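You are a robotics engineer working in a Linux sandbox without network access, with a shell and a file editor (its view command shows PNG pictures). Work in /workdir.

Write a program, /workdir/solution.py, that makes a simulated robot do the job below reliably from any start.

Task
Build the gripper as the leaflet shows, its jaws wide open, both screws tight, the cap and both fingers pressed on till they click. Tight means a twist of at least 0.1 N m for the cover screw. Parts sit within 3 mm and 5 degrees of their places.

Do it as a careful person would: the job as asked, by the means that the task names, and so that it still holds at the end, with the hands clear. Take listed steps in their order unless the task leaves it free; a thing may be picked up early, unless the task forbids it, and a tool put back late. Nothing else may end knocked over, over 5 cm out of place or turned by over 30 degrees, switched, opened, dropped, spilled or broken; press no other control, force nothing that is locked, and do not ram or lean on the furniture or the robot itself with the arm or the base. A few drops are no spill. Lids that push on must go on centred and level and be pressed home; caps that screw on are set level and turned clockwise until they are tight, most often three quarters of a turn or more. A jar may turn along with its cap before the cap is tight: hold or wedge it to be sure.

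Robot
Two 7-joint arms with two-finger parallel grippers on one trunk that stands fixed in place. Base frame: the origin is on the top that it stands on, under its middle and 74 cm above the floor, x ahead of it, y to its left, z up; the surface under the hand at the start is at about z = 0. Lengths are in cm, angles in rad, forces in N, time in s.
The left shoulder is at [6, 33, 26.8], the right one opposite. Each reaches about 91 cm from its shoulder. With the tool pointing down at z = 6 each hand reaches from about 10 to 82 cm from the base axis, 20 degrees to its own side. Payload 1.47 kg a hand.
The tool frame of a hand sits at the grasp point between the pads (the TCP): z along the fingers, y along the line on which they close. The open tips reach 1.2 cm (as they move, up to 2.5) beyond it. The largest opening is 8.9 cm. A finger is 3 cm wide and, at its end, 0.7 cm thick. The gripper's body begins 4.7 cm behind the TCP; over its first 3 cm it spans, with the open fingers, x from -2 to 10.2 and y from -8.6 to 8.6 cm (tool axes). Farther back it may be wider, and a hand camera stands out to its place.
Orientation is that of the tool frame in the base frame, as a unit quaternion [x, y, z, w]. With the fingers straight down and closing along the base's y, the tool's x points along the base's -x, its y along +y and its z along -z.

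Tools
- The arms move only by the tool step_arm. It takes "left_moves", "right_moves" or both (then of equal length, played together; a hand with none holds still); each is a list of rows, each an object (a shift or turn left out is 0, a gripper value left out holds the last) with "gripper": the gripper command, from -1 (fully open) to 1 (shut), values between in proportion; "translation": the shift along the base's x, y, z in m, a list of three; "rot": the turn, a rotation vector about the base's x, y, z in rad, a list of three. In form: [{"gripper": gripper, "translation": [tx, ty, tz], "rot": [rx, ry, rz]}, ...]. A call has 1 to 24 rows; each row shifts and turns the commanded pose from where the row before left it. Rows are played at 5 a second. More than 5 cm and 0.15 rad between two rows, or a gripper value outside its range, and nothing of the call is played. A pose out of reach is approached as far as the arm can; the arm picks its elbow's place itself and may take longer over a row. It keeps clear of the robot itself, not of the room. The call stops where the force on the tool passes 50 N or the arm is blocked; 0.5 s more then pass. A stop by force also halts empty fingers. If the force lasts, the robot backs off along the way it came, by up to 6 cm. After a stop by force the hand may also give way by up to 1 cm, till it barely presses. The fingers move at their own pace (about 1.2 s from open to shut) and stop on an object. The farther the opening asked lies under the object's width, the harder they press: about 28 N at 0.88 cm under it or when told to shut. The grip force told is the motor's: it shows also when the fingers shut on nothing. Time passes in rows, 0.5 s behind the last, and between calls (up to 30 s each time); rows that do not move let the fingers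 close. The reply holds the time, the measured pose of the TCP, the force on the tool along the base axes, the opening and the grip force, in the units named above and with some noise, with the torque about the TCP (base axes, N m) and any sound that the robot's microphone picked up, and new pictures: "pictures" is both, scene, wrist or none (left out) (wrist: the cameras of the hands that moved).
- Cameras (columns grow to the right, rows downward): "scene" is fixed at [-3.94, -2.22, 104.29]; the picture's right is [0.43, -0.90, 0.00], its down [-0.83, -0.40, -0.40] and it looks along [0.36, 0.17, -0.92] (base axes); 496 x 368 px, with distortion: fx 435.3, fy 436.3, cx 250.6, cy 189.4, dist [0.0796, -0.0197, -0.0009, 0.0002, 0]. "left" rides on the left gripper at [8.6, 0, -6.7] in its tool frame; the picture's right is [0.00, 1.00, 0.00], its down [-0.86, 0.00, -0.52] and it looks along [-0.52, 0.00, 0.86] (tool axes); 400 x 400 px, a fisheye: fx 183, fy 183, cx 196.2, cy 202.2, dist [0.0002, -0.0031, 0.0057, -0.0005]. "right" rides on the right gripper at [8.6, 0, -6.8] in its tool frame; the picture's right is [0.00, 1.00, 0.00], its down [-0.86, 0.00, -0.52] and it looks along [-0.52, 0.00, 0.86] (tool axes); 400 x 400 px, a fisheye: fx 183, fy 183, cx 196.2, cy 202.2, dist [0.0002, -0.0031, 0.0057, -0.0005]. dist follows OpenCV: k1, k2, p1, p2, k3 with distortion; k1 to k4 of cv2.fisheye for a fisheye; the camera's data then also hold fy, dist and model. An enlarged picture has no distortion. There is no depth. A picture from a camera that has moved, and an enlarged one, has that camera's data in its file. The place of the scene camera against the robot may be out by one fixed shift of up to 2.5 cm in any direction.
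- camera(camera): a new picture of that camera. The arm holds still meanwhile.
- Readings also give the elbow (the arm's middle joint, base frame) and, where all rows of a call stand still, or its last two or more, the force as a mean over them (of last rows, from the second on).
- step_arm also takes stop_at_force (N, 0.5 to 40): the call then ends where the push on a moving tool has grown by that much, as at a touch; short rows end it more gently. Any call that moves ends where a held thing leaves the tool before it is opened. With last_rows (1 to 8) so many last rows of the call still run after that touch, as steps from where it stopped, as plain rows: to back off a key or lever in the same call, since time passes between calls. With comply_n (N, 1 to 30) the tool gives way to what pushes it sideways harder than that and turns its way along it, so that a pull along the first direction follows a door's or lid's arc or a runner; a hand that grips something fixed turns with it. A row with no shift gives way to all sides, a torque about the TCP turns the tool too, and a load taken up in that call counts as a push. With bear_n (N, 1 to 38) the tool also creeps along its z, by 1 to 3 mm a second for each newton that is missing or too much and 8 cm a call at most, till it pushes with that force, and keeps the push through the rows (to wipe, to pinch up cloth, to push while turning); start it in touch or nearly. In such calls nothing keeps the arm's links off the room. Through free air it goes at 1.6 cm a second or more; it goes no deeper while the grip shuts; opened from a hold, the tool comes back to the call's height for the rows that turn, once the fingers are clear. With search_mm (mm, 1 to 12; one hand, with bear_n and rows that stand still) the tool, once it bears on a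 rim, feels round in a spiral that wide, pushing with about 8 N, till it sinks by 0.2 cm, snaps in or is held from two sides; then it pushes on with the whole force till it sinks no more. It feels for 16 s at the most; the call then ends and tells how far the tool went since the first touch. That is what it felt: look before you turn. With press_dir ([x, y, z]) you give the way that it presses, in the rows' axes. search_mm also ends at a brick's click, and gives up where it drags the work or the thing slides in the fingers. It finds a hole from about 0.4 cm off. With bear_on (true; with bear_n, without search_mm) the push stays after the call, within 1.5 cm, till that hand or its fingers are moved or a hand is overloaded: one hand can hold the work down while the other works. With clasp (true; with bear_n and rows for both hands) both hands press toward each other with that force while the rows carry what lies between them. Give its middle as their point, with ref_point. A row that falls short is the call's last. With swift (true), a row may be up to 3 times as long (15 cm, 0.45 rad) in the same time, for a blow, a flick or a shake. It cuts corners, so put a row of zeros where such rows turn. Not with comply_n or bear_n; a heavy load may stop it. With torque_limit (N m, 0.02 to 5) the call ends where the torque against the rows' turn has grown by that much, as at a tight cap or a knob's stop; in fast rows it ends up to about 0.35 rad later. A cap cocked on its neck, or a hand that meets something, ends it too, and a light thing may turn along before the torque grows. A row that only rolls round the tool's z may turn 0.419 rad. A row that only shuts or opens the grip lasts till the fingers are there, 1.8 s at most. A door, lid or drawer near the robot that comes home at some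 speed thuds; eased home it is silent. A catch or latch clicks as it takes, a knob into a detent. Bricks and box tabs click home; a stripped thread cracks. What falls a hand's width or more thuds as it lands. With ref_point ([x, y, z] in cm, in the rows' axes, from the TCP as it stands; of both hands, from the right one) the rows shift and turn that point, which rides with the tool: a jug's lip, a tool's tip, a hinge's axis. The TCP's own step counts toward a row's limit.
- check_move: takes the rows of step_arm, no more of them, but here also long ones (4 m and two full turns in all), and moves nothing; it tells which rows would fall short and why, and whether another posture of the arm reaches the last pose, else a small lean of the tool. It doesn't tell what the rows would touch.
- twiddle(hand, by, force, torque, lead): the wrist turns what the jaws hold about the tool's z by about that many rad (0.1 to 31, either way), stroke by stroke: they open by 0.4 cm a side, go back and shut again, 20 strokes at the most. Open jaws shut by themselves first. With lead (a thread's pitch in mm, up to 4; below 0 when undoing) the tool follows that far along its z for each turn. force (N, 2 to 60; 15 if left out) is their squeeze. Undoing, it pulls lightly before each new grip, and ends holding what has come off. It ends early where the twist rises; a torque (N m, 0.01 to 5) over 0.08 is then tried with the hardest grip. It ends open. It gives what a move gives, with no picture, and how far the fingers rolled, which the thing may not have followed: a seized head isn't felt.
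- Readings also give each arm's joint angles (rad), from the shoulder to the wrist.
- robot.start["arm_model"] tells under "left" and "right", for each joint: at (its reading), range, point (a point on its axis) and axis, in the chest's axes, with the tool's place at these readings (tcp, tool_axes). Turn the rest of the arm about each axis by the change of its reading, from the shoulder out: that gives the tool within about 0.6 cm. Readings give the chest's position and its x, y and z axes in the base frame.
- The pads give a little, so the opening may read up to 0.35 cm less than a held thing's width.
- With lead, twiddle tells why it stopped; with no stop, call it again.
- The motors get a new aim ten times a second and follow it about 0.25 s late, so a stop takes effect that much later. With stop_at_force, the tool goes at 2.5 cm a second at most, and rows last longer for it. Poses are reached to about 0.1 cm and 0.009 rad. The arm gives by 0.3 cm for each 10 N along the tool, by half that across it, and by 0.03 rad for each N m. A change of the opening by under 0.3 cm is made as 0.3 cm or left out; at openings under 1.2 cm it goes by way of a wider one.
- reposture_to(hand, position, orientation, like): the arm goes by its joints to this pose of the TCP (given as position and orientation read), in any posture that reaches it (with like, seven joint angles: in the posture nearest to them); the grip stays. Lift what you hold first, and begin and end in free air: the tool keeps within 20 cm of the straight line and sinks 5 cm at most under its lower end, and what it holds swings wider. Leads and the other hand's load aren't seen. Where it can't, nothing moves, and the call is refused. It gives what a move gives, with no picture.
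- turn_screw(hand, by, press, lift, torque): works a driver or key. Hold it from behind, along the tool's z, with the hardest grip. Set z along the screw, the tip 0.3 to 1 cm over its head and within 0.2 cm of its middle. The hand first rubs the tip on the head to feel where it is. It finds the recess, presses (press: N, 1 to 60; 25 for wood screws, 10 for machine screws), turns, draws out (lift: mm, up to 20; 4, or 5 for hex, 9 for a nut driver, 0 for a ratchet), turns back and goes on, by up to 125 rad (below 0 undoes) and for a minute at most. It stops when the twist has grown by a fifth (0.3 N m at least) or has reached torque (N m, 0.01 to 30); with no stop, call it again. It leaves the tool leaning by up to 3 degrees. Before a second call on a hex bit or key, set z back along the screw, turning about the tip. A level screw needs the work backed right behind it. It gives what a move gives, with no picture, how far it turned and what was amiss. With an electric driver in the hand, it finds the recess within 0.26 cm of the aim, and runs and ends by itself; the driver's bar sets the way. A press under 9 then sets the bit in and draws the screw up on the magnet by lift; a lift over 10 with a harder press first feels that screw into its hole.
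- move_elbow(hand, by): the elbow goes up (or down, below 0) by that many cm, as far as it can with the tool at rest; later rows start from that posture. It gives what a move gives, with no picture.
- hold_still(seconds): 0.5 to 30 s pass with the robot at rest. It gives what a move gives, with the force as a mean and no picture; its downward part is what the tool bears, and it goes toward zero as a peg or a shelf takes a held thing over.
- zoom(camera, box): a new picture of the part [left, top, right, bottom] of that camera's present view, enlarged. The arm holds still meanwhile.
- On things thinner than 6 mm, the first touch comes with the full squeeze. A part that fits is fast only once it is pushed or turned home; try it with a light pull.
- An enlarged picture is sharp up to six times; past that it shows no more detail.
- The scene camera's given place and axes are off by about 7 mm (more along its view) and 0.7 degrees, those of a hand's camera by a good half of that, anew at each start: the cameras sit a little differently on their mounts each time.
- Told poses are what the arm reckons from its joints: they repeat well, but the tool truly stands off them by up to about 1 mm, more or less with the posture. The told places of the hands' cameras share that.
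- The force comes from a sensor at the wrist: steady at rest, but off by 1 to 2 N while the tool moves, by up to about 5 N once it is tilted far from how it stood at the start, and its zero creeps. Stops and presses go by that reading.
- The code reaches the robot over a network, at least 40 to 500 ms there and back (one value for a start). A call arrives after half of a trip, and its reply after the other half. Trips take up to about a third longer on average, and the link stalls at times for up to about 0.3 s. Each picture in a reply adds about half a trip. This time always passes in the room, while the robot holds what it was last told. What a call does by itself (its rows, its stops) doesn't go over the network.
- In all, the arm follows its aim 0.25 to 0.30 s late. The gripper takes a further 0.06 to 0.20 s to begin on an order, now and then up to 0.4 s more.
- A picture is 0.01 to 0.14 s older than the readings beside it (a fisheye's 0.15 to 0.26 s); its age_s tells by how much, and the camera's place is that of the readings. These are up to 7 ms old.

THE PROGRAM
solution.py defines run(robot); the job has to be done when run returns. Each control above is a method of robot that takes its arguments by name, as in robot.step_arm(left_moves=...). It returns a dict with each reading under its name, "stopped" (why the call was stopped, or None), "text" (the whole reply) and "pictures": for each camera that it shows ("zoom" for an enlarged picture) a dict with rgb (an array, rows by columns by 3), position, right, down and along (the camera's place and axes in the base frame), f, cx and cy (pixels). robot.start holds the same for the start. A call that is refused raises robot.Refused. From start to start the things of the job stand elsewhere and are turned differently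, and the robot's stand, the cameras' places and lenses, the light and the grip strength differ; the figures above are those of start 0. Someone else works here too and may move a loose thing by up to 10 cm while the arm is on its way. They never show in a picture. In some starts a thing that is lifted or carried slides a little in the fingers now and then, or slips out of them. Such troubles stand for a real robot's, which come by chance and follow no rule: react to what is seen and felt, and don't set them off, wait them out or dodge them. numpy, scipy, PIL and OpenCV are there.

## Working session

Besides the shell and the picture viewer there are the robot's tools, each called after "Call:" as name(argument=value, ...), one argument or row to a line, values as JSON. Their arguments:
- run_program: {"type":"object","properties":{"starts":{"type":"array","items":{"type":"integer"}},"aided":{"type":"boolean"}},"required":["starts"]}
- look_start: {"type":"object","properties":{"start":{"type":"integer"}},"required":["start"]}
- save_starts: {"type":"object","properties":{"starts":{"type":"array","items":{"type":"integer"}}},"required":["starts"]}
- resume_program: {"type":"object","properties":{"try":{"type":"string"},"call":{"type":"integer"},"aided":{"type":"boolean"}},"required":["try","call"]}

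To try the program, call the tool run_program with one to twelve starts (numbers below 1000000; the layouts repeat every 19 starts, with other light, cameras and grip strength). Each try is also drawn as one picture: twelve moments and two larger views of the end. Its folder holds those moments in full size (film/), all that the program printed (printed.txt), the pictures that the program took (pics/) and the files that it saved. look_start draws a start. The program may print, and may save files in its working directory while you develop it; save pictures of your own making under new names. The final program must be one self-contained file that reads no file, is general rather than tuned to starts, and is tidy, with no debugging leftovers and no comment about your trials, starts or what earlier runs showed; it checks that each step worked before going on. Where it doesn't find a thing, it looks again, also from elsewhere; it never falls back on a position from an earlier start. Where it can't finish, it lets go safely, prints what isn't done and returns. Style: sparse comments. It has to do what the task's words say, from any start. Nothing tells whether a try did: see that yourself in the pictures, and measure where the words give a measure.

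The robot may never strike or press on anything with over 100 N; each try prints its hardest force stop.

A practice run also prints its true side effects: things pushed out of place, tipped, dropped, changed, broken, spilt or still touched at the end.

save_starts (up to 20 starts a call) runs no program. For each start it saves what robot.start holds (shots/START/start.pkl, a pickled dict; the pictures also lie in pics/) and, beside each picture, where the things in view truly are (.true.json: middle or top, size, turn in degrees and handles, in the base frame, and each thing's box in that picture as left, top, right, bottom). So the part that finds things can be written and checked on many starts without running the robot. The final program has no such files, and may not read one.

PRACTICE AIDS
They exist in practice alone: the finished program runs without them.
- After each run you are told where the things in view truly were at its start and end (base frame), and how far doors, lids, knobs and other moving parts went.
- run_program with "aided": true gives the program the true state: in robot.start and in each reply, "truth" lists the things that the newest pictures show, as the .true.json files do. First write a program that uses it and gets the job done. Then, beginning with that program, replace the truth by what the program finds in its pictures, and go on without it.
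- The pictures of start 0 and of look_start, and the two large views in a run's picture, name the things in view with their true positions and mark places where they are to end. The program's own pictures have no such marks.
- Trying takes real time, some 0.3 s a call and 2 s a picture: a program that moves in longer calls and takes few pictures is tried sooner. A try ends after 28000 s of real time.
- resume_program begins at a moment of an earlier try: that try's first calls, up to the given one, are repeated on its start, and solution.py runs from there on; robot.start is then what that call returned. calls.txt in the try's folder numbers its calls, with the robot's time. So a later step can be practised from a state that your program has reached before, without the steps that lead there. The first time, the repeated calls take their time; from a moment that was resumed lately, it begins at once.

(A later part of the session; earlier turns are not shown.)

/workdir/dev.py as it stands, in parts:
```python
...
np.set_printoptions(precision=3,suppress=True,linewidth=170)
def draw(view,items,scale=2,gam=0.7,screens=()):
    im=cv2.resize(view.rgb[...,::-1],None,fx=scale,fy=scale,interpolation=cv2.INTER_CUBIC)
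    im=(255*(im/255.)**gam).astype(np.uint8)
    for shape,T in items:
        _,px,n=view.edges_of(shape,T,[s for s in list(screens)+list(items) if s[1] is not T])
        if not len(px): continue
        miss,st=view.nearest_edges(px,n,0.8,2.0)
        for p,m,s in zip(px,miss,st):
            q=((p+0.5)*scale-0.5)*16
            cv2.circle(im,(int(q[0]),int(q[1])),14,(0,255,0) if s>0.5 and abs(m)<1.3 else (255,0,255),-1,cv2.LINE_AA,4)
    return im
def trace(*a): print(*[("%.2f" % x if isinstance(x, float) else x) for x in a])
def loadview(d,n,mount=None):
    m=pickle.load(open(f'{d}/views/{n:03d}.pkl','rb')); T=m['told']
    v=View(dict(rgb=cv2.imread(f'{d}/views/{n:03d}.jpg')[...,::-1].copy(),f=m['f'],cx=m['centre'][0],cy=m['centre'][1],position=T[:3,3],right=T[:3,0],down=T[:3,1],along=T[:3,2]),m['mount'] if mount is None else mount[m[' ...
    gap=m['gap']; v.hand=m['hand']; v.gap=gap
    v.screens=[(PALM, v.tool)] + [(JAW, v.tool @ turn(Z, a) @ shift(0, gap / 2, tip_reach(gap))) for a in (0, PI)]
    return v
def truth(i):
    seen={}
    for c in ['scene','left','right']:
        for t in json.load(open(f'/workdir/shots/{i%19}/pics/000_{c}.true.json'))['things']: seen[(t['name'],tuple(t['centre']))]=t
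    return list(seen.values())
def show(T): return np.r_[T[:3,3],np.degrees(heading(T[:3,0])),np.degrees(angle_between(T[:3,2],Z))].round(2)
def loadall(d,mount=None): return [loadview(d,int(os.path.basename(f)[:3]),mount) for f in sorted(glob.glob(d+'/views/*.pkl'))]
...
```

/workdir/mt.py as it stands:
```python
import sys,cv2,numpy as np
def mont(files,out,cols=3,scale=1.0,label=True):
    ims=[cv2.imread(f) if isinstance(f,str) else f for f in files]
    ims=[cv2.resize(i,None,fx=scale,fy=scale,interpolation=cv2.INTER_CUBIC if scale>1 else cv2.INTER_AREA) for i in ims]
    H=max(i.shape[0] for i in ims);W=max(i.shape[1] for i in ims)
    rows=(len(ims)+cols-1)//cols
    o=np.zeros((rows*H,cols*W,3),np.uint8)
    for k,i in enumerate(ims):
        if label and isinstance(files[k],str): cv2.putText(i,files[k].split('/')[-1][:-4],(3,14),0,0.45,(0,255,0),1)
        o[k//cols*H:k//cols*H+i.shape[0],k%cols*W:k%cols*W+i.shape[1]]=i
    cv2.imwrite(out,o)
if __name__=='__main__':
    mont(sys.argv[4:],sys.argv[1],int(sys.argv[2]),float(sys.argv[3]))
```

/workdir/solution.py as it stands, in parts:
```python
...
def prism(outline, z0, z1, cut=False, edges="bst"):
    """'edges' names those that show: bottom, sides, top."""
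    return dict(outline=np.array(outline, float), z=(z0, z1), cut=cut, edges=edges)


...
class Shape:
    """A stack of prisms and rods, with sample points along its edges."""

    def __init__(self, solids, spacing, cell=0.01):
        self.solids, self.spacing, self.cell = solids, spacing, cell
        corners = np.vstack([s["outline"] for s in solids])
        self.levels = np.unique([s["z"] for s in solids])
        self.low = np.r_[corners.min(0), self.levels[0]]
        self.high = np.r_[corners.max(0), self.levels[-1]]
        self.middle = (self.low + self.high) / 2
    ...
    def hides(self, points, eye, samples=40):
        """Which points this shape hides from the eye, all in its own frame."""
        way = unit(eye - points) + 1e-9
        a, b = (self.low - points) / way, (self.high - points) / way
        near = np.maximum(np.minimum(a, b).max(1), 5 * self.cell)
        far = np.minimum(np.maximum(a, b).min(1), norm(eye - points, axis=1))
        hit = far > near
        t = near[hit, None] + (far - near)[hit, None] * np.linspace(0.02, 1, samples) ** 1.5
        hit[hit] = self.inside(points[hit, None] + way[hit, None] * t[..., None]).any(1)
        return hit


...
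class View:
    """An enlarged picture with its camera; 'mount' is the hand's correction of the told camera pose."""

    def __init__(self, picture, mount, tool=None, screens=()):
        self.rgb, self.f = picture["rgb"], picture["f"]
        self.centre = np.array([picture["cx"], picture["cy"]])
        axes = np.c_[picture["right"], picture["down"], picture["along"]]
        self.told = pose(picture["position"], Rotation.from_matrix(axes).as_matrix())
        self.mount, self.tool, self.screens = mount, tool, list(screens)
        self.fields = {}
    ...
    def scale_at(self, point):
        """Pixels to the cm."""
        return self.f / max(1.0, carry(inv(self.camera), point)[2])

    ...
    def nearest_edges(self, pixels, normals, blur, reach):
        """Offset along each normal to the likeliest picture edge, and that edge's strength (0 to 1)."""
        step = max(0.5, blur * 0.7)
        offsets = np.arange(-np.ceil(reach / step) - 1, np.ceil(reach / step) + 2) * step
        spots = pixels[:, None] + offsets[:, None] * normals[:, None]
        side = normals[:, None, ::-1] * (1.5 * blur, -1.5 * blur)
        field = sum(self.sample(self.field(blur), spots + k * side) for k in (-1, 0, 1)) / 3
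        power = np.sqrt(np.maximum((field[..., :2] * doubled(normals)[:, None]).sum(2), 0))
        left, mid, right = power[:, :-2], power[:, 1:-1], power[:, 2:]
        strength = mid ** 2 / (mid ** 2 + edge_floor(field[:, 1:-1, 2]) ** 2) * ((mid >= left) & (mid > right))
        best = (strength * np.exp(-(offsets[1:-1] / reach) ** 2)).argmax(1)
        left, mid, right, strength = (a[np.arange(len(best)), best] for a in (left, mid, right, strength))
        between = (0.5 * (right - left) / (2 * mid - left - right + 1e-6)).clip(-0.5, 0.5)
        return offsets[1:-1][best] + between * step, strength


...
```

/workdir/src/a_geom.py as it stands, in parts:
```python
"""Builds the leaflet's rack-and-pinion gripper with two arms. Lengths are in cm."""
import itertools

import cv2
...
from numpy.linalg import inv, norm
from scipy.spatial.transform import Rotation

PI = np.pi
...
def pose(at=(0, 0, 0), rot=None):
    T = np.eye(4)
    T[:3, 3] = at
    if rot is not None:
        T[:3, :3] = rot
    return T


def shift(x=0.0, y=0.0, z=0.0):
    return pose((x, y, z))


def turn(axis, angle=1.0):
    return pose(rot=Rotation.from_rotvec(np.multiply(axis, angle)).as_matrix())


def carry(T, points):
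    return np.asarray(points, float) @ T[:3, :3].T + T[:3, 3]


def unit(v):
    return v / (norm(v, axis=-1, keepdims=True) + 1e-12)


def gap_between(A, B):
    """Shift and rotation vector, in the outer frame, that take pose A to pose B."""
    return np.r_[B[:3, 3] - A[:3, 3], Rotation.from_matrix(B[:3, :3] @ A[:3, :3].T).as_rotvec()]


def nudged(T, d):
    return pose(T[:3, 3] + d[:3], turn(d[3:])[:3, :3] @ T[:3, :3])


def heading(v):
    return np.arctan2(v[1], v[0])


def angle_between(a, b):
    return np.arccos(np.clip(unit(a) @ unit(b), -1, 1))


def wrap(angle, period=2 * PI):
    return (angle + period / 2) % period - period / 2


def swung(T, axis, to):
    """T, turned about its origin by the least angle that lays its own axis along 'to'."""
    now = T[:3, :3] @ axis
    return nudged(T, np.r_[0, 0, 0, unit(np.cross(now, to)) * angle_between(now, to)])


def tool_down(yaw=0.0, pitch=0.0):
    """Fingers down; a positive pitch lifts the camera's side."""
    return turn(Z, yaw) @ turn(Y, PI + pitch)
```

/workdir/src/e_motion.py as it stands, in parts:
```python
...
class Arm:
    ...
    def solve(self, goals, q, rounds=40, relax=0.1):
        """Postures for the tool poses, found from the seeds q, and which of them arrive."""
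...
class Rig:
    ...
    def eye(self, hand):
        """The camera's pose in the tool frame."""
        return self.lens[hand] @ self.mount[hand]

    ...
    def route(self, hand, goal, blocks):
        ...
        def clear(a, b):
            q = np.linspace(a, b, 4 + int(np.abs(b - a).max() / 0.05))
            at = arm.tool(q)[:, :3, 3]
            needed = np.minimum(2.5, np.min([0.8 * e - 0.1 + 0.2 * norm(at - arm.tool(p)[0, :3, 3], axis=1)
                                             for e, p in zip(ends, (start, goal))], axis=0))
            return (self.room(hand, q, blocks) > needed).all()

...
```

View /workdir/v/a.png

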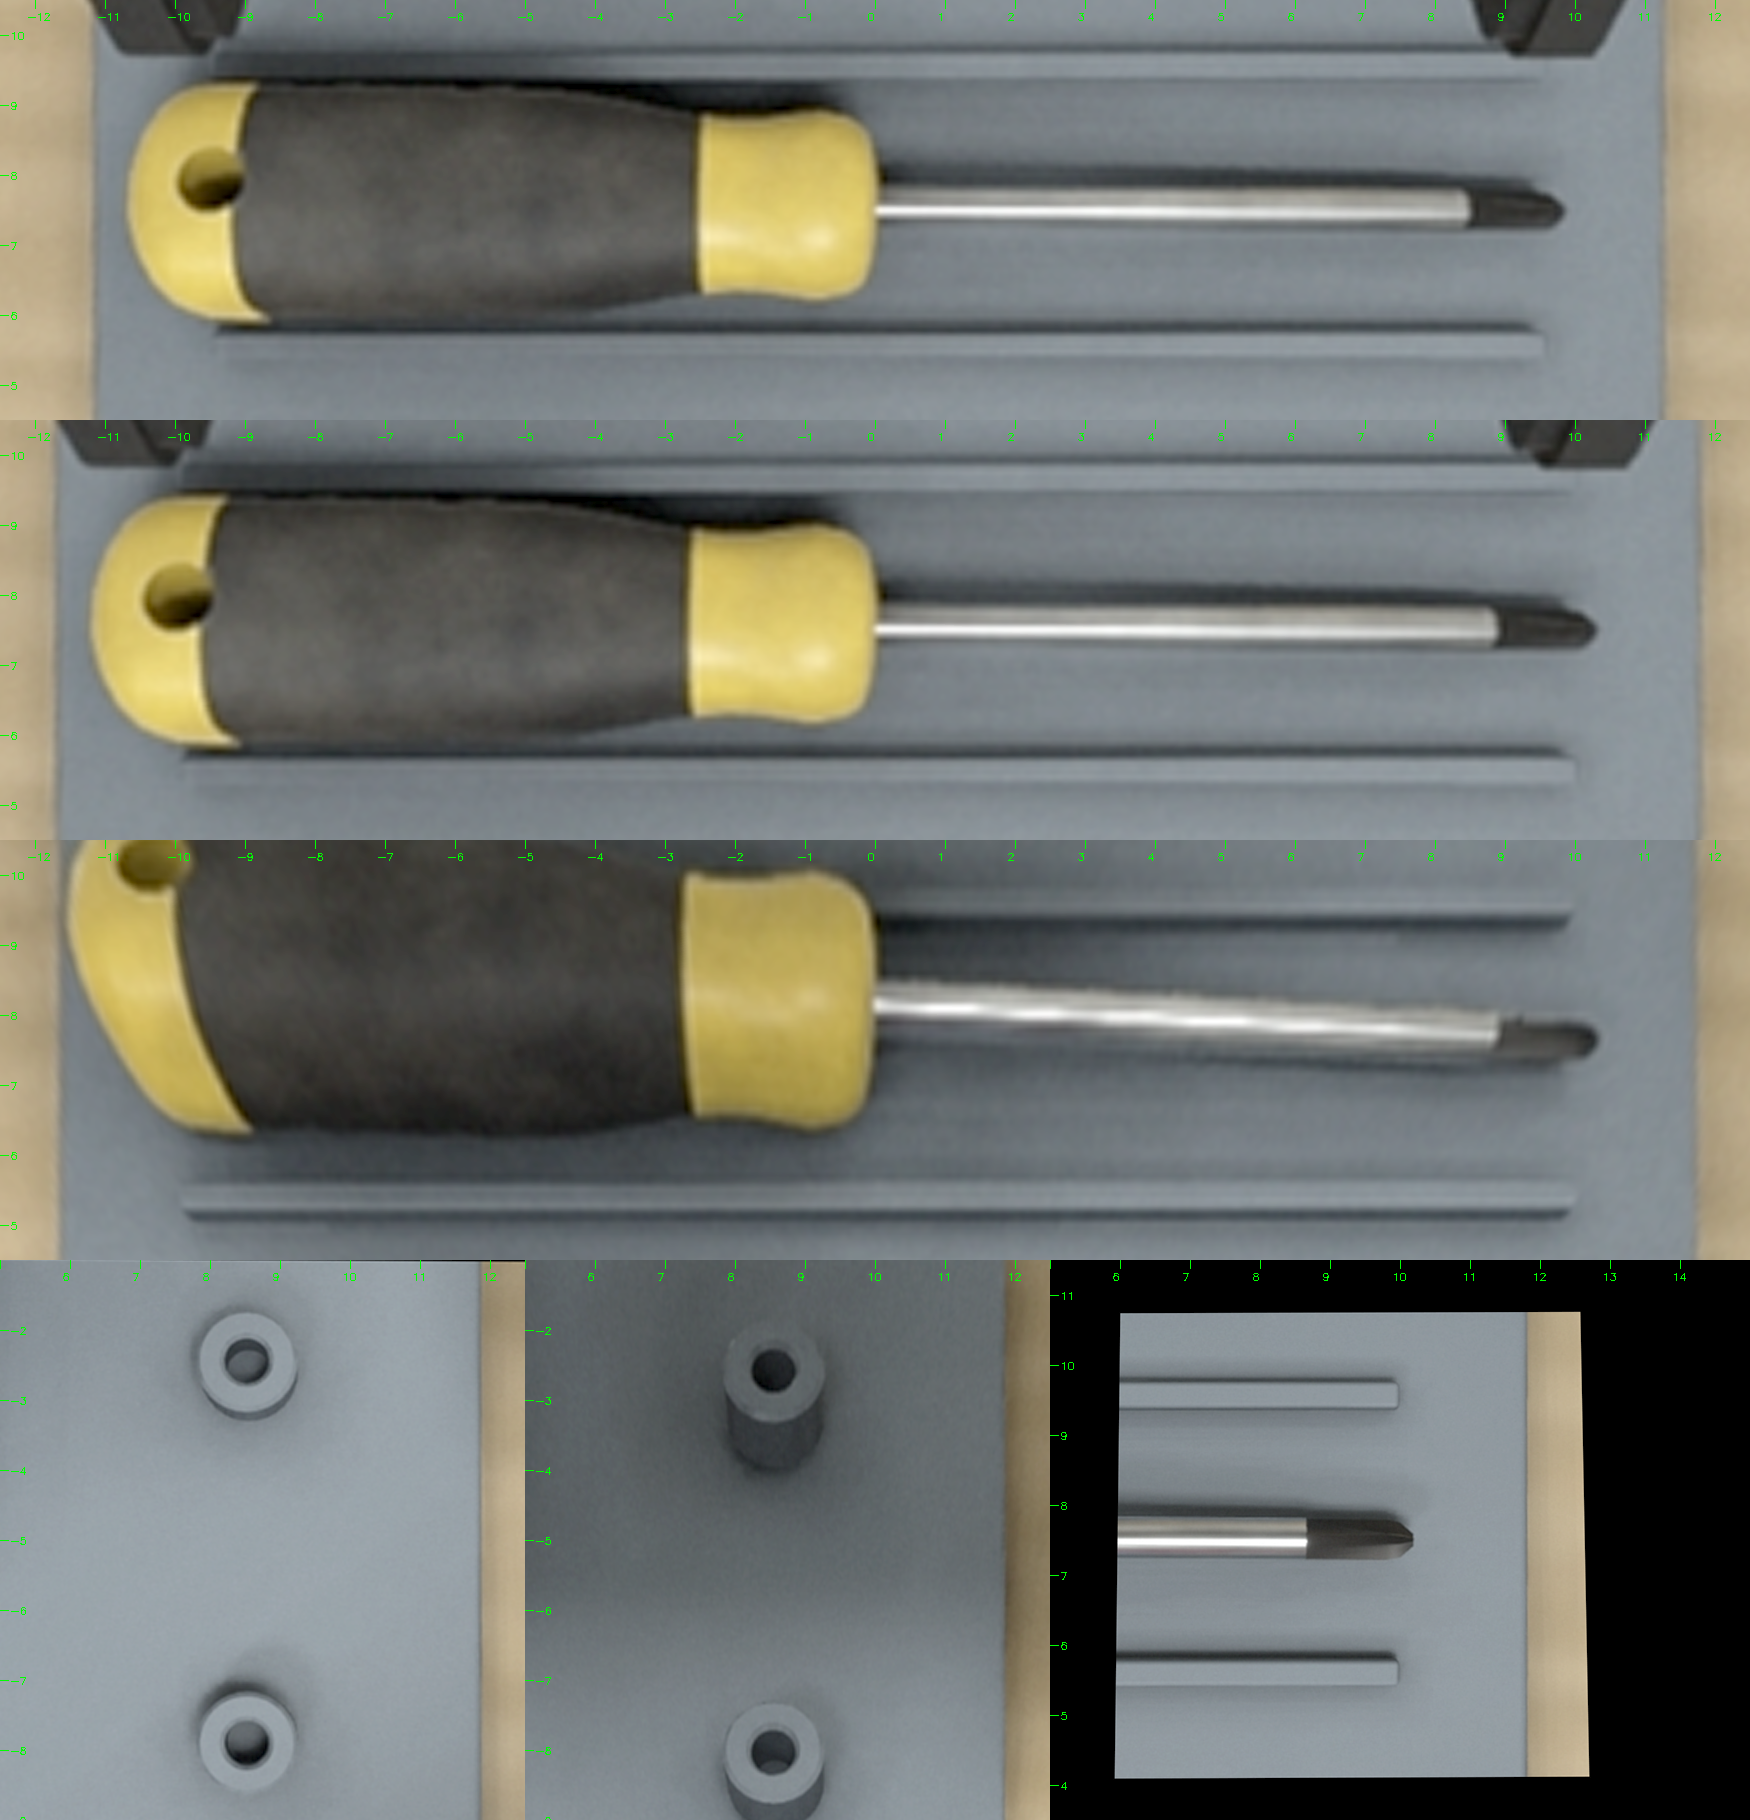

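```bash
cd /workdir
python3 - <<'E'
import re
s=open('src/a_geom.py').read()
s=s.replace("import itertools\n","import copy\nimport itertools\n").replace("from scipy.spatial.transform","from scipy.spatial import ConvexHull\nfrom scipy.spatial.transform")
s=s.replace('''    now = T[:3, :3] @ axis
    return nudged(T, np.r_[0, 0, 0, unit(np.cross(now, to)) * angle_between(now, to)])
''','''    now = T[:3, :3] @ axis
    hinge = np.cross(now, to)
    if norm(hinge) < 1e-6:
        hinge = np.cross(now, (0, 1, 0) if abs(now[1]) < 0.9 else (1, 0, 0))
    return nudged(T, np.r_[0, 0, 0, unit(hinge) * angle_between(now, to)])
''')
open('src/a_geom.py','w').write(s)
s=open('src/e_motion.py').read()
s=s.replace("0.8 * e - 0.1 + 0.2","min(e, 0.8 * e) - 0.1 + 0.2")
open('src/e_motion.py','w').write(s)
E
cat > src/b_shape.py <<'E'

# ---------------------------------------------------------------- shapes

def rect(x0, x1, y0, y1):
    return [(x0, y0), (x1, y0), (x1, y1), (x0, y1)]


def prism(outline, z0, z1, cut=False, edges="bst"):
    """'edges' names those that show: bottom, sides, top."""
    return dict(outline=np.array(outline, float), z=(z0, z1), cut=cut, edges=edges)


def rod(r, z0, z1, at=(0, 0), cut=False, edges="bst"):
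    a = np.arange(48) * PI / 24
    return dict(prism(np.c_[np.cos(a), np.sin(a)] * r + at, z0, z1, cut, edges), r=r, at=np.array(at, float))


class Shape:
    """A stack of prisms and rods, with sample points along its edges."""

    def __init__(self, solids, spacing, cell=0.01):
        self.solids, self.spacing, self.cell = solids, spacing, cell
        corners = np.vstack([np.c_[s["outline"], np.full(len(s["outline"]), z)]
                             for s in solids if not s["cut"] for z in s["z"]])
        self.hull = corners[ConvexHull(corners).vertices]
        self.levels = np.unique([s["z"] for s in solids])
        self.low, self.high = corners.min(0), corners.max(0)
        self.middle = (self.low + self.high) / 2
        self.radius = norm(self.hull - self.middle, axis=1).max()
        self.layers = self._raster()
        self.points, self.tangents = self._edges()
        self.sketches = {}

    def _raster(self):
        size = np.ceil((self.high - self.low)[:2] / self.cell).astype(int) + 3
        layers = np.zeros((len(self.levels) + 1, size[1], size[0]), np.uint8)
        for layer, z in zip(layers[1:], (self.levels[1:] + self.levels[:-1]) / 2):
            for s in self.solids:
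                if s["z"][0] < z < s["z"][1]:
                    pixels = np.round(((s["outline"] - self.low[:2]) / self.cell + 1) * 16).astype(np.int32)
                    cv2.fillPoly(layer, [pixels], int(not s["cut"]), shift=4)
            layer[:] = cv2.erode(layer, np.ones((3, 3), np.uint8))
        return layers

    def _along(self, a, b):
        n = max(1, int(norm(b - a) / self.spacing + 0.37))
        return a + (b - a) * ((np.arange(n) + 0.5) / n)[:, None], np.tile(unit(b - a), (n, 1))

    def _edges(self):
        runs = []
        for s in self.solids:
            for z, name in zip(s["z"], "bt"):
                if name not in s["edges"]:
                    continue
                if "r" in s:
                    a = np.linspace(0, 2 * PI, max(12, int(2 * PI * s["r"] / self.spacing)), endpoint=False)
                    out = np.c_[np.cos(a), np.sin(a), 0 * a]
                    runs.append((out * s["r"] + np.r_[s["at"], z], np.cross(Z, out)))
                else:
                    ring = np.c_[s["outline"], np.full(len(s["outline"]), z)]
                    runs += [self._along(a, b) for a, b in zip(ring, np.roll(ring, -1, 0))]
            if "s" in s["edges"] and "r" not in s:
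                runs += [self._along(np.r_[c, s["z"][0]], np.r_[c, s["z"][1]]) for c in s["outline"]]
        return tuple(np.vstack(part) for part in zip(*runs))

    def edges_from(self, eye):
        """The edge points that this eye sees, with their tangents."""
        runs = [(self.points, self.tangents)]
        for s in self.solids:
            if "r" in s and "s" in s["edges"] and not s["cut"]:
                away = eye[:2] - s["at"]
                half = np.arccos(min(1.0, s["r"] / (norm(away) + 1e-9)))
                for a in heading(away) + np.array([-half, half]) if half > 0 else ():
                    c = s["at"] + s["r"] * np.array([np.cos(a), np.sin(a)])
                    runs.append(self._along(np.r_[c, s["z"][0]], np.r_[c, s["z"][1]]))
        points, tangents = (np.vstack(part) for part in zip(*runs))
        seen = ~self.hides(points, eye) & (np.abs((tangents * unit(points - eye)).sum(1)) < 0.95)
        return points[seen], tangents[seen]

    def sketch(self, eye):
        """A few of the edge points seen from about that way, and the length of edge that each stands for."""
        key = tuple(np.round(unit(eye - self.middle) * 5))
        if key not in self.sketches:
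            points, tangents = self.edges_from(self.middle + unit(np.array(key)) * 40)
            shown = np.sqrt(1 - (tangents @ unit(np.array(key))) ** 2).cumsum()
            picked = np.searchsorted(shown, (np.arange(70) + 0.5) * shown[-1] / 70)
            self.sketches[key] = points[picked], tangents[picked], shown[-1] * self.spacing / 70
        return self.sketches[key]

    def inside(self, points):
        cells = ((points[..., :2] - self.low[:2]) / self.cell + 1.5).astype(np.int32)
        return self.layers[np.searchsorted(self.levels, points[..., 2]),
                           cells[..., 1].clip(0, self.layers.shape[1] - 1),
                           cells[..., 0].clip(0, self.layers.shape[2] - 1)] > 0

    def hides(self, points, eye, samples=40):
        """Which points this shape hides from the eye, all in its own frame."""
        way = unit(eye - points) + 1e-9
        a, b = (self.low - points) / way, (self.high - points) / way
        near = np.maximum(np.minimum(a, b).max(1), 5 * self.cell)
        far = np.minimum(np.maximum(a, b).min(1), norm(eye - points, axis=1))
        hit = far > near
        if hit.any():
            t = near[hit, None] + (far - near)[hit, None] * np.linspace(0.02, 1, samples) ** 1.5
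            hit[hit] = self.inside(points[hit, None] + way[hit, None] * t[..., None]).any(1)
        return hit

E
cat > src/c_parts.py <<'E'

# ---------------------------------------------------------------- the things

BOARD_TOP, FLOOR, RIM, LID = 0.9, 4.9, 6.0, 6.8    # heights: a board; the body's pocket, rim and cover
POST, HOLE = 4.34, 6.0                             # how far out the open jaws' posts and the screws stand
SIDES = (-1, 1)


def body_solids():
    solids = [rod(4.75, 0, 1.0, edges="t"), rod(2.3, 1.0, 3.7, edges=""), prism(rect(-6.8, 6.8, -2.9, 2.9), 3.7, RIM),
              prism(rect(-5.24, 5.24, -2.455, 2.455), FLOOR, RIM, cut=True, edges="t"),
              rod(0.3, FLOOR, 8.7, edges="st"), rod(0.2, 8.7, 8.8, edges="t")]
    for s in SIDES:
        solids += [rod(0.335, FLOOR, RIM, (s * HOLE, 0), cut=True, edges="t"),
                   rod(0.25, RIM, 6.62, (s * 6.0, s * 1.9), edges="st"), rod(0.15, 6.62, 6.72, (s * 6.0, s * 1.9), edges="t")]
    return solids


def cover_solids():
    solids = [prism(rect(-6.8, 6.8, -2.9, 2.9), 0, 0.8), rod(0.925, 0, 0.8, cut=True)]
    for s in SIDES:
        solids += [prism(rect(s * 2.69, s * 4.975, -0.57, 0.57), 0, 0.8, cut=True),
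                   rod(0.335, 0, 0.8, (s * HOLE, 0), cut=True), rod(0.275, 0, 0.8, (s * 6.0, s * 1.9), cut=True)]
    return solids


def slide_solids():
    teeth = [(x + dx, y) for x in 1.61 + 0.785 * np.arange(5, -1, -1)
             for dx, y in ((0.275, -1.55), (0.083, -1.02), (-0.083, -1.02), (-0.275, -1.55))]
    outline = [(-0.8, -2.35), (5.9, -2.35), (5.9, -1.55), *teeth, (0.8, -1.55), (0.8, 2.35), (-0.8, 2.35)]
    bulk = [prism(rect(-0.8, 0.8, -2.35, 2.35), 0, 0.98, edges=""), prism(rect(0.8, 5.9, -2.35, -1.02), 0, 0.98, edges="")]
    return [prism(outline, 0, 0.98), prism(rect(-0.5, 0.5, -0.5, 0.5), 0.98, 3.3),
            prism(rect(-0.42, 0.42, -0.42, 0.42), 3.3, 3.4, edges="t")], bulk


def pinion_solids():
    tooth = np.array([(0.915, -0.154), (1.22, -0.168), (1.47, -0.06), (1.47, 0.06), (1.22, 0.168), (0.915, 0.154)])
    outline = np.vstack([tooth @ turn(Z, PI / 2 + k * PI / 5)[:2, :2].T for k in range(10)])
    return [prism(outline, 0, 0.95), rod(0.6, 0.95, 2.6), rod(0.35, 0, 2.6, cut=True)], [rod(1.47, 0, 0.95)]


def driver_solids():
    profile = [(0.12, 0, 0.3, ""), (0.27, 0.3, 1.45, "s"), (0.29, 1.45, 10.1, "bs"), (1.1, 10.1, 10.35, "b"),
               (1.32, 10.35, 12.6, "st"), (1.42, 12.6, 14.2, ""), (1.63, 14.2, 19.1, "s"), (1.45, 19.1, 19.8, ""),
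               (1.0, 19.8, 20.4, "")]
    return [rod(r, z0, z1, edges=edges) for r, z0, z1, edges in profile]


def board_solids(fitted):
    solids = [prism(rect(-12, 12, -13, 13), 0, BOARD_TOP, edges="t")]
    if fitted:
        solids += [prism(rect(-10, 10, y - 0.2, y + 0.2), BOARD_TOP, 1.35, edges="t") for y in (5.5, 9.5)]
        solids += [rod(0.7, BOARD_TOP, 1.9, (8.5, y), edges="t") for y in (-2.5, -8)]
    return solids


class Kind:
    """A sort of thing: its shape, the ways it lies (which of its directions is down), and its symmetry about z."""

    def __init__(self, name, count, solids, spacing, downs, period=2 * PI, cell=0.01):
        solids, bulk = solids if isinstance(solids, tuple) else (solids, solids[:1])
        self.name, self.count, self.period = name, count, period
        self.shape, self.bulk = Shape(solids, spacing, cell), bulk + solids[1:]
        self.downs = unit(np.array(downs, float))

    def lying(self, down, yaw=0.0):
        """The pose on the table, with the middle over the origin."""
        T = turn(Z, yaw) @ swung(np.eye(4), down, -Z)
        return shift(*-carry(T, self.shape.middle)[:2], -carry(T, self.shape.hull)[:, 2].min()) @ T

    def poses(self, step, downs=None):
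        found = []
        for down in self.downs if downs is None else downs:
            period = self.period if abs(down[2]) > 0.999 else 2 * PI
            first = self.lying(down)
            found += [turn(Z, yaw) @ first for yaw in np.linspace(0, period, max(1, round(period / step)), endpoint=False)]
        return found

    def any_poses(self, step):
        downs = [(np.sin(tilt) * np.cos(a), np.sin(tilt) * np.sin(a), -np.cos(tilt))
                 for tilt in np.linspace(0, PI, round(PI / step) + 1)
                 for a in np.linspace(0, self.period, max(1, round(self.period * np.sin(tilt) / step)), endpoint=False)]
        return self.poses(step, np.array(downs))

    def twin(self, T, near):
        """Of the poses that look like T, the one most like 'near'."""
        R = T[:3, :3].T @ near[:3, :3]
        angle = np.arctan2(R[1, 0] - R[0, 1], R[0, 0] + R[1, 1])
        return T @ turn(Z, angle - wrap(angle, self.period) if self.period else angle)


BODY = Kind("body", 1, body_solids(), 0.15, [-Z], PI, 0.02)
COVER = Kind("cover", 1, cover_solids(), 0.15, [-Z], PI, 0.02)
SLIDE = Kind("slide", 2, slide_solids(), 0.1, [-Z])
PINION = Kind("pinion", 1, pinion_solids(), 0.1, [-Z], PI / 5)
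SCREW = Kind("screw", 2, [rod(0.2, 0, 0.12, edges="b"), rod(0.287, 0.12, 1.19, edges="s"), rod(0.545, 1.19, 1.52),
                          rod(0.43, 1.52, 1.6, edges="t")], 0.05, [(1, 0, -0.24), Z], 0)
BUSH = Kind("bush", 1, [rod(0.89, 0, 0.75), rod(1.2, 0.75, 1.55), rod(0.68, 0, 1.55, cut=True)], 0.1, [-Z, Z], 0)
CAP = Kind("cap", 1, [rod(1.1, 0, 0.94), rod(1.1, 0.94, 1.31, edges="st"), rod(0.95, 1.31, 1.45, edges="t"),
                      rod(0.33, 0, 0.9, cut=True, edges="b")], 0.1, [-Z, Z], 0)
FINGER = Kind("finger", 2, [
    prism(rect(-1, 1, -1, 1), 0, 1.42), prism(rect(-1, 1, -1, 1), 1.42, 2.41, edges="st"),
    prism(rect(-0.57, 0.57, -0.57, 0.57), 0, 1.42, cut=True, edges="b"),
    prism([(-0.4, -0.9), (1, -0.9), (1, -0.37), (0.366, -0.65), (0.366, 0.65), (1, 0.37), (1, 0.9), (-0.4, 0.9)], 2.41, 4.56)],
    0.1, [-X, X, -Y, Y, -Z])
PAD = Kind("pad", 2, [prism([(0.77, -1.1), (0.77, 1.1), (0, 1.1), (0, 0.32), (-0.635, 0.6), (-0.635, -0.6), (0, -0.32),
                             (0, -1.1)], 0, 3.1)], 0.1, [-Z, X, -X])
DRIVER = Kind("screwdriver", 1, driver_solids(), 0.15, [(1, 0, -0.1)], 0, 0.02)
BOARD = Kind("jaw board", 1, board_solids(False), 0.5, [-Z], PI, 0.1)
TRAY = Kind("cover board", 1, board_solids(True), 0.5, [-Z], cell=0.1)
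LEAFLET = Kind("leaflet", 1, [prism(rect(-21, 21, 0, 30.5), -0.3, 0, edges="t")], 0.6, [(0, -0.87, -0.5)], cell=0.1)

PALM = Shape([prism(rect(-2.2, 2.2, -9, 9), -12, -4.4)], 5, 0.2)
JAW = Shape([prism(rect(-1.58, 1.58, -0.04, 0.75), -4, 0.06), prism(rect(-0.85, 0.85, 0, 1.3), -4, -0.75),
             prism(rect(-1.4, 1.4, -0.1, 2.2), -7.5, -3.7), prism(rect(-1.0, 1.0, 0, 5), -7.5, -4.6)], 5, 0.02)

E
cat > src/d_vision.py <<'E'

# ---------------------------------------------------------------- pictures and edge fitting

BINS = 12          # directions of edges told apart in a search
CHANCE = 0.33      # the support that an edge needs to count for a pose


class View:
    """An enlarged picture with its camera; 'mount' is the hand's correction of the told camera pose."""

    def __init__(self, picture, mount):
        self.rgb, self.f = picture["rgb"], picture["f"]
        self.centre = np.array([picture["cx"], picture["cy"]])
        axes = np.c_[picture["right"], picture["down"], picture["along"]]
        self.told = pose(picture["position"], Rotation.from_matrix(axes).as_matrix())
        self.mount, self.drift, self.screens, self.cache = mount, np.zeros(3), [], {}

    @property
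    def camera(self):
        return shift(*self.drift) @ self.told @ self.mount

    def project(self, points):
        p = carry(inv(self.camera), points)
        return p[..., :2] / np.maximum(p[..., 2:], 0.1) * self.f + self.centre

    def on_plane(self, pixels, z):
        pixels, camera = np.atleast_2d(pixels), self.camera
        way = np.c_[(pixels - self.centre) / self.f, np.ones(len(pixels))] @ camera[:3, :3].T
        return camera[:3, 3] + way * (z - camera[2, 3]) / np.minimum(way[:, 2:], -1e-3)

    def scale_at(self, point):
        """Pixels to the cm."""
        return self.f / max(1.0, carry(inv(self.camera), point)[2])

    def field(self, blur):
        """Colour gradients as a doubled-angle vector (two channels), and the gradient at which an edge counts half."""
        if blur not in self.cache:
            image = cv2.GaussianBlur(self.rgb.astype(np.float32), (0, 0), blur)
            gx = cv2.Sobel(image, cv2.CV_32F, 1, 0, scale=blur / 8)
            gy = cv2.Sobel(image, cv2.CV_32F, 0, 1, scale=blur / 8)
            mean = np.full((1, 3), 1 / 3)
            self.cache[blur] = np.dstack([cv2.transform(gx * gx - gy * gy, mean), cv2.transform(2 * gx * gy, mean),
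                                          1.0 + 0.02 * cv2.transform(image, mean)])
        return self.cache[blur]

    def responses(self, spread):
        """For each direction, how strong an edge lies within 'spread' pixels; stacked, with a blank margin."""
        if ("spread", spread) not in self.cache:
            a, b, floor = cv2.split(self.field(0.8 if spread < 3 else 1.5))
            power = np.hypot(a, b) + 1e-6
            strength = power / (power + 2 * floor ** 2)
            disc = cv2.getStructuringElement(cv2.MORPH_ELLIPSE, (2 * spread + 1,) * 2)
            layers = []
            for angle in np.arange(BINS) * 2 * PI / BINS:
                match = np.maximum((a * float(np.cos(angle)) + b * float(np.sin(angle))) / power, 0)
                layer = cv2.blur(cv2.dilate(strength * match * match, disc), (spread | 1,) * 2)
                layers.append(np.pad(100 * (layer - CHANCE), 1).astype(np.int8))
            self.cache["spread", spread] = np.array(layers)
        return self.cache["spread", spread]

    def sample(self, image, pixels):
        flat = pixels.reshape(len(pixels), -1, 2).astype(np.float32)
        found = cv2.remap(image, flat, None, cv2.INTER_LINEAR, borderMode=cv2.BORDER_REPLICATE)
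        return found.reshape(pixels.shape[:-1] + image.shape[2:])

    def open_to(self, points, screens=(), margin=4):
        """Which points lie in the picture, hidden neither by the robot nor by the screens."""
        pixels = self.project(points)
        seen = ((pixels > margin) & (pixels < np.array(self.rgb.shape[1::-1]) - 1 - margin)).all(1)
        for shape, T in self.screens + list(screens):
            if seen.any():
                back = inv(T)
                seen[seen] = ~shape.hides(carry(back, points[seen]), carry(back, self.camera[:3, 3]))
        return seen

    def normals(self, points, tangents):
        pixels = self.project(points)
        return pixels, unit(self.project(points + 0.01 * tangents) - pixels)[:, ::-1] * (1, -1)

    def nearest_edges(self, pixels, normals, blur, reach):
        """Offset along each normal to the likeliest picture edge, and that edge's strength (0 to 1)."""
        step = max(0.5, blur * 0.7)
        offsets = np.arange(-np.ceil(reach / step) - 1, np.ceil(reach / step) + 2) * step
        spots = pixels[:, None] + offsets[:, None] * normals[:, None]
        side = normals[:, None, ::-1] * (1.5 * blur, -1.5 * blur)
        field = sum(self.sample(self.field(blur), spots + k * side) for k in (-1, 0, 1)) / 3
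        nx, ny = normals.T[..., None]
        power = np.sqrt(np.maximum(field[..., 0] * (nx * nx - ny * ny) + field[..., 1] * 2 * nx * ny, 0))
        left, mid, right = power[:, :-2], power[:, 1:-1], power[:, 2:]
        strength = mid ** 2 / (mid ** 2 + field[:, 1:-1, 2] ** 2) * ((mid >= left) & (mid > right))
        best = (strength * np.exp(-(offsets[1:-1] / reach) ** 2)).argmax(1)
        left, mid, right, strength = (a[np.arange(len(best)), best] for a in (left, mid, right, strength))
        between = (0.5 * (right - left) / (2 * mid - left - right + 1e-6)).clip(-0.5, 0.5)
        return offsets[1:-1][best] + between * step, strength

    def silhouette(self, shape, T, grow=0):
        mask = np.zeros(self.rgb.shape[:2], np.uint8)
        for s in shape.solids:
            if not s["cut"]:
                corners = np.vstack([np.c_[s["outline"], np.full(len(s["outline"]), z)] for z in s["z"]])
                pixels = self.project(carry(T, corners)).clip(-9000, 9000).round().astype(np.int32)
                cv2.fillConvexPoly(mask, cv2.convexHull(pixels), 1)
        disc = cv2.getStructuringElement(cv2.MORPH_ELLIPSE, (2 * abs(grow) + 1,) * 2)
        return (cv2.dilate if grow > 0 else cv2.erode)(mask, disc) > 0


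class Model:
    """Shapes that move as one, with how far their pose may stray: (shifts, turns) along the axes of 'frame'."""

    def __init__(self, members, T, leeway, frame=None):
        self.members = [(members, np.eye(4))] if isinstance(members, Shape) else members
        self.T = self.prior = T
        axes = np.kron(np.eye(2), np.eye(3) if frame is None else frame[:3, :3])
        self.hold = 3.0 / np.array(leeway)[:, None] * axes.T
        self.share = self.gain = self.length = 0.0

    def placed(self):
        return [(shape, self.T @ T) for shape, T in self.members]

    def outline(self, view, screens):
        """Visible edge points and tangents in the model's frame, and the length that each stands for."""
        runs, placed = [], self.placed()
        for (shape, own), member in zip(self.members, placed):
            T = member[1]
            points, tangents = shape.edges_from(carry(inv(T), view.camera[:3, 3]))
            seen = view.open_to(carry(T, points), screens + [m for m in placed if m is not member])
            runs.append((carry(own, points[seen]), tangents[seen] @ own[:3, :3].T, np.full(seen.sum(), shape.spacing)))
        return [np.concatenate(part) for part in zip(*runs)]


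def schedule(reach):
    """Blur and reach, from coarse to fine."""
    reaches = np.geomspace(max(reach, 2.5), 2.0, 3 + int(2.2 * np.log2(max(reach, 2.5) / 2)))
    return [(min((0.8, 1.5, 3.0), key=lambda b: abs(b - r / 6)), r) for r in reaches] + [(0.8, 2.0)]


def fit(views, models, slack, screens=(), wobble=0.05, calibrate=False):
    """Draws the models, which may be out by 'slack', onto the pictures' edges, and notes how well they agree.

    Each camera may stand off by 'wobble'; with 'calibrate', their common mount is corrected too."""
    views, n = [copy.copy(v) for v in views], 6 * len(models)
    size = n + 3 * len(views) + 6
    steps = schedule(slack * max(v.scale_at(models[0].T[:3, 3]) for v in views))
    for k, (blur, reach) in enumerate(steps):
        if k in (0, len(steps) // 2 + 1):
            outlines = [[m.outline(v, list(screens) + [p for other in models if other is not m for p in other.placed()])
                         for v in views] for m in models]
        H, g = np.zeros((size, size)), np.zeros(size)

        def add(columns, A, b):
            H[np.ix_(columns, columns)] += A.T @ A
            g[columns] += A.T @ b

        for i, model in enumerate(models):
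            own_columns, found, lengths = 6 * i + np.arange(6), [np.zeros(1)], [np.full(1, 0.01)]
            add(own_columns, model.hold, model.hold @ gap_between(model.T, model.prior))
            for j, (view, (points, tangents, length)) in enumerate(zip(views, outlines[i])):
                if not len(points):
                    continue
                points, camera = carry(model.T, points), view.camera
                pixels, normals = view.normals(points, tangents @ model.T[:3, :3].T)
                miss, strength = view.nearest_edges(pixels, normals, blur, reach)
                weight = strength / np.sqrt(1 + (miss / (0.3 * reach)) ** 2) / blur
                p = carry(inv(camera), points)
                slope = np.c_[normals, -(normals * p[:, :2]).sum(1) / p[:, 2]] * (view.f / p[:, 2] * weight)[:, None]
                outer = slope @ camera[:3, :3].T
                add(np.r_[own_columns, n + 3 * j + np.arange(3), size - 6:size],
                    np.c_[outer, np.cross(points - model.T[:3, 3], outer), -outer, -slope, np.cross(slope, p)], miss * weight)
                found.append(strength * np.exp(-0.125 * miss ** 2))
                lengths.append(length)
            found, lengths = np.concatenate(found), np.concatenate(lengths)
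            model.length, model.share = lengths.sum(), found @ lengths / lengths.sum()
            model.gain = (model.share - CHANCE) * model.length
        for j, view in enumerate(views):
            add(n + 3 * j + np.arange(3), np.eye(3) * 3 / wobble, -view.drift * 3 / wobble)
        hold = np.diag(3 / np.array([0.3, 0.3, 0.6, 0.006, 0.006, 0.006]) * (1 if calibrate else 1e4))
        add(np.arange(size - 6, size), hold, hold @ gap_between(views[0].mount, np.eye(4)) * calibrate)
        step = np.linalg.solve(H, g)
        for i, model in enumerate(models):
            model.T = nudged(model.T, step[6 * i:6 * i + 6])
        for j, view in enumerate(views):
            view.drift = view.drift + step[n + 3 * j:n + 3 * j + 3]
        if calibrate:
            views[0].mount[:] = views[0].mount @ nudged(np.eye(4), step[-6:])
    return views


def search(views, shape, poses, places, grain):
    """Slides each pose over the places; gives the best placing of each with its gain, best first."""
    centre, places = places.mean(0), places.astype(np.float32)
    totals = np.zeros((len(poses), len(places)), np.float32)
    for view in views:
        pixels, back = view.project(places + poses[0][:3, :3] @ shape.middle), inv(view.camera)
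        scale = view.scale_at(view.on_plane(view.centre, 0)[0])
        near = np.flatnonzero((np.abs(pixels - view.centre) < view.centre + scale * shape.radius).all(1))
        if not len(near):
            continue
        layers = view.responses(int(np.clip(round(0.7 * grain * scale), 1, 9)))
        (_, height, width), centre = layers.shape, places[near].mean(0)
        moves = (places[near] @ back[:3, :3].T).astype(np.float32).T[..., None]
        for total, T in zip(totals, poses):
            points, tangents, length = shape.sketch(carry(inv(T), view.camera[:3, 3] - centre))
            points = carry(T, points)
            normals = view.normals(points + centre, tangents @ T[:3, :3].T)[1]
            layer = np.round(heading(normals.T) * BINS / PI).astype(np.int32) % BINS
            x, y, z = moves + carry(back, points).astype(np.float32).T[:, None]
            z = np.float32(view.f) / np.maximum(z, 1)
            u = (x * z + np.float32(view.centre[0] + 1.5)).clip(0, width - 1).astype(np.int32)
            v = (y * z + np.float32(view.centre[1] + 1.5)).clip(0, height - 1).astype(np.int32)
            total[near] += layers.take((layer * height + v) * width + u).sum(1, dtype=np.int32) * (length / 100)
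    return [(totals[i].max(), shift(*places[totals[i].argmax()]) @ poses[i]) for i in np.argsort(-totals.max(1))]


def grid(centre, half, grain, heights=(0.0,)):
    xs, ys = (c + grain * np.arange(-round(h / grain), round(h / grain) + 1) for c, h in zip(centre, np.broadcast_to(half, 2)))
    return np.array(list(itertools.product(xs, ys, heights)))

E
python3 - <<'E'
s=open('dev.py').read()
a=s.index('def draw('); b=s.index('def trace(')
s=s[:a]+'''def draw(view,items,scale=2,gam=0.7,screens=(),r=14):
    im=cv2.resize(view.rgb[...,::-1],None,fx=scale,fy=scale,interpolation=cv2.INTER_CUBIC)
    im=(255*(im/255.)**gam).astype(np.uint8)
    pts,tan,_=Model(list(items),np.eye(4),[1]*6).outline(view,list(screens)) if items else ([],0,0)
    if not len(pts): return im
    px,n=view.normals(pts,tan)
    miss,st=view.nearest_edges(px,n,0.8,2.0)
    for p,m,s in zip(px,miss,st):
        q=((p+0.5)*scale-0.5)*16
        cv2.circle(im,(int(q[0]),int(q[1])),r,(0,255,0) if s>0.5 and abs(m)<1.3 else (255,0,255),-1,cv2.LINE_AA,4)
    return im
'''+s[b:]
s=s.replace("mount[m['hand']],m['tool'])","mount[m['hand']]); v.tool=m['tool']")
open('dev.py','w').write(s)
E
cat > t1.py <<'E'
from dev import *
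import time
out=[]
for i in (2,6,8,10,12,14,17):
    V=loadall(f'runs/011_start{i}'); res=[]
    for kind,centre,half,grain,yaws in ((LEAFLET,(60,0),(16,45),1.5,np.arange(-2,3)*0.08),(TRAY,(35,0),(20,60),1.0,np.arange(-6,7)*0.07),(BODY,(32,0),(20,45),0.6,np.arange(-8,8)*PI/16)):
        t=time.time()
        r=search(V,kind.shape,[kind.lying(kind.downs[0],-PI/2+a) for a in yaws],grid(centre,half,grain),grain)
        t1=time.time()
        m=Model(kind.shape,r[0][1],(2,2,0.05,0.002,0.002,0.2)); fit(V,[m],grain*1.5,wobble=0.3)
        print(i,kind.name,'%.1f %.1f'%(t1-t,time.time()-t1),'%.0f %.0f'%(r[0][0],r[-1][0]),carry(m.T,kind.shape.middle),show(m.T)[3:],'%.2f %.0f'%(m.share,m.gain),[(t['centre'],t['yaw']) for t in truth(i) if kind.name in t['name']])
        res.append((kind.shape,m.T))
    if i==10: mont([draw(v,res,0.8) for v in V],'v/a.png',6)
E
python3 t1.py
```

```text
2 leaflet 0.6 0.1 71 40 [50.145  5.205 13.308] [-90.16  60.11] 0.84 75 [([52.3, 5.0, 13.3], -90.0)]
2 cover board 1.2 0.1 153 72 [ 26.794 -21.298   0.95 ] [-90.16   0.01] 0.75 120 []
2 body 1.6 0.2 132 24 [23.438  8.575  4.425] [-91.71   0.07] 0.86 141 [([23.7, 8.4, 4.4], -92.0)]
6 leaflet 0.6 0.1 45 37 [55.535 31.827 13.296] [-92.63  60.11] 0.40 15 [([63.2, 2.6, 13.3], -90.0)]
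6 cover board 1.6 0.2 259 55 [ 36.995 -26.26    0.917] [-89.58   0.01] 0.73 180 [([36.8, -26.5, 0.9], -90.0)]
6 body 1.3 0.2 91 4 [32.615 -0.062  4.39 ] [-98.63   0.04] 0.92 107 [([33.0, -0.3, 4.4], -99.0)]
8 leaflet 0.6 0.1 61 36 [ 50.913 -37.436  13.298] [-86.63  60.12] 0.32 -1 [([61.5, -20.7, 13.3], -90.0)]
8 cover board 1.2 0.1 271 72 [ 37.067 -46.555   0.951] [-90.27   0.02] 0.70 174 [([36.8, -46.5, 0.9], -90.0)]
8 body 1.3 0.1 102 4 [ 37.6   -22.442   4.421] [-91.9    0.06] 0.90 103 [([37.5, -22.3, 4.4], -92.0)]
10 leaflet 0.6 0.1 46 35 [ 58.764 -22.797  13.297] [-94.7   60.13] 0.30 -6 []
10 cover board 1.2 0.1 242 48 [ 37.658 -25.458   0.935] [-89.77   0.02] 0.69 169 [([37.1, -25.9, 0.9], -90.0)]
10 body 1.2 0.2 101 9 [30.692 -2.166  4.383] [-92.77   0.01] 0.86 114 [([30.4, -2.3, 4.4], -93.0)]
12 leaflet 0.6 0.1 31 22 [ 59.    -11.752  13.297] [-95.72  60.11] 0.21 -20 []
12 cover board 1.0 0.1 213 33 [ 36.724 -16.835   0.933] [-90.16   0.01] 0.68 143 [([36.8, -16.5, 0.9], -90.0)]
12 body 1.0 0.1 61 3 [35.81  13.367  4.425] [-83.6    0.05] 0.92 72 [([35.5, 13.6, 4.4], -83.0)]
14 leaflet 0.6 0.1 73 46 [55.889 11.901 13.304] [-91.33  60.1 ] 0.64 66 []
14 cover board 1.0 0.1 226 73 [ 32.726 -17.884   0.93 ] [-86.21   0.02] 0.71 156 [([32.3, -17.8, 0.9], -86.0)]
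14 body 1.1 0.1 81 15 [31.683  7.729  4.399] [-100.75    0.01] 0.91 99 [([31.7, 7.9, 4.4], -101.0)]
17 leaflet 0.6 0.1 44 36 [ 58.934 -19.208  13.296] [-94.33  60.12] 0.35 4 [([62.5, 1.4, 13.3], -92.0)]
17 cover board 1.1 0.1 258 72 [ 36.937 -26.257   0.934] [-90.4    0.02] 0.71 174 [([36.8, -26.5, 0.9], -90.0)]
17 body 1.3 0.2 85 9 [32.327  3.422  4.399] [-99.09   0.  ] 0.56 45 [([32.1, 3.2, 4.4], -95.0)]
```

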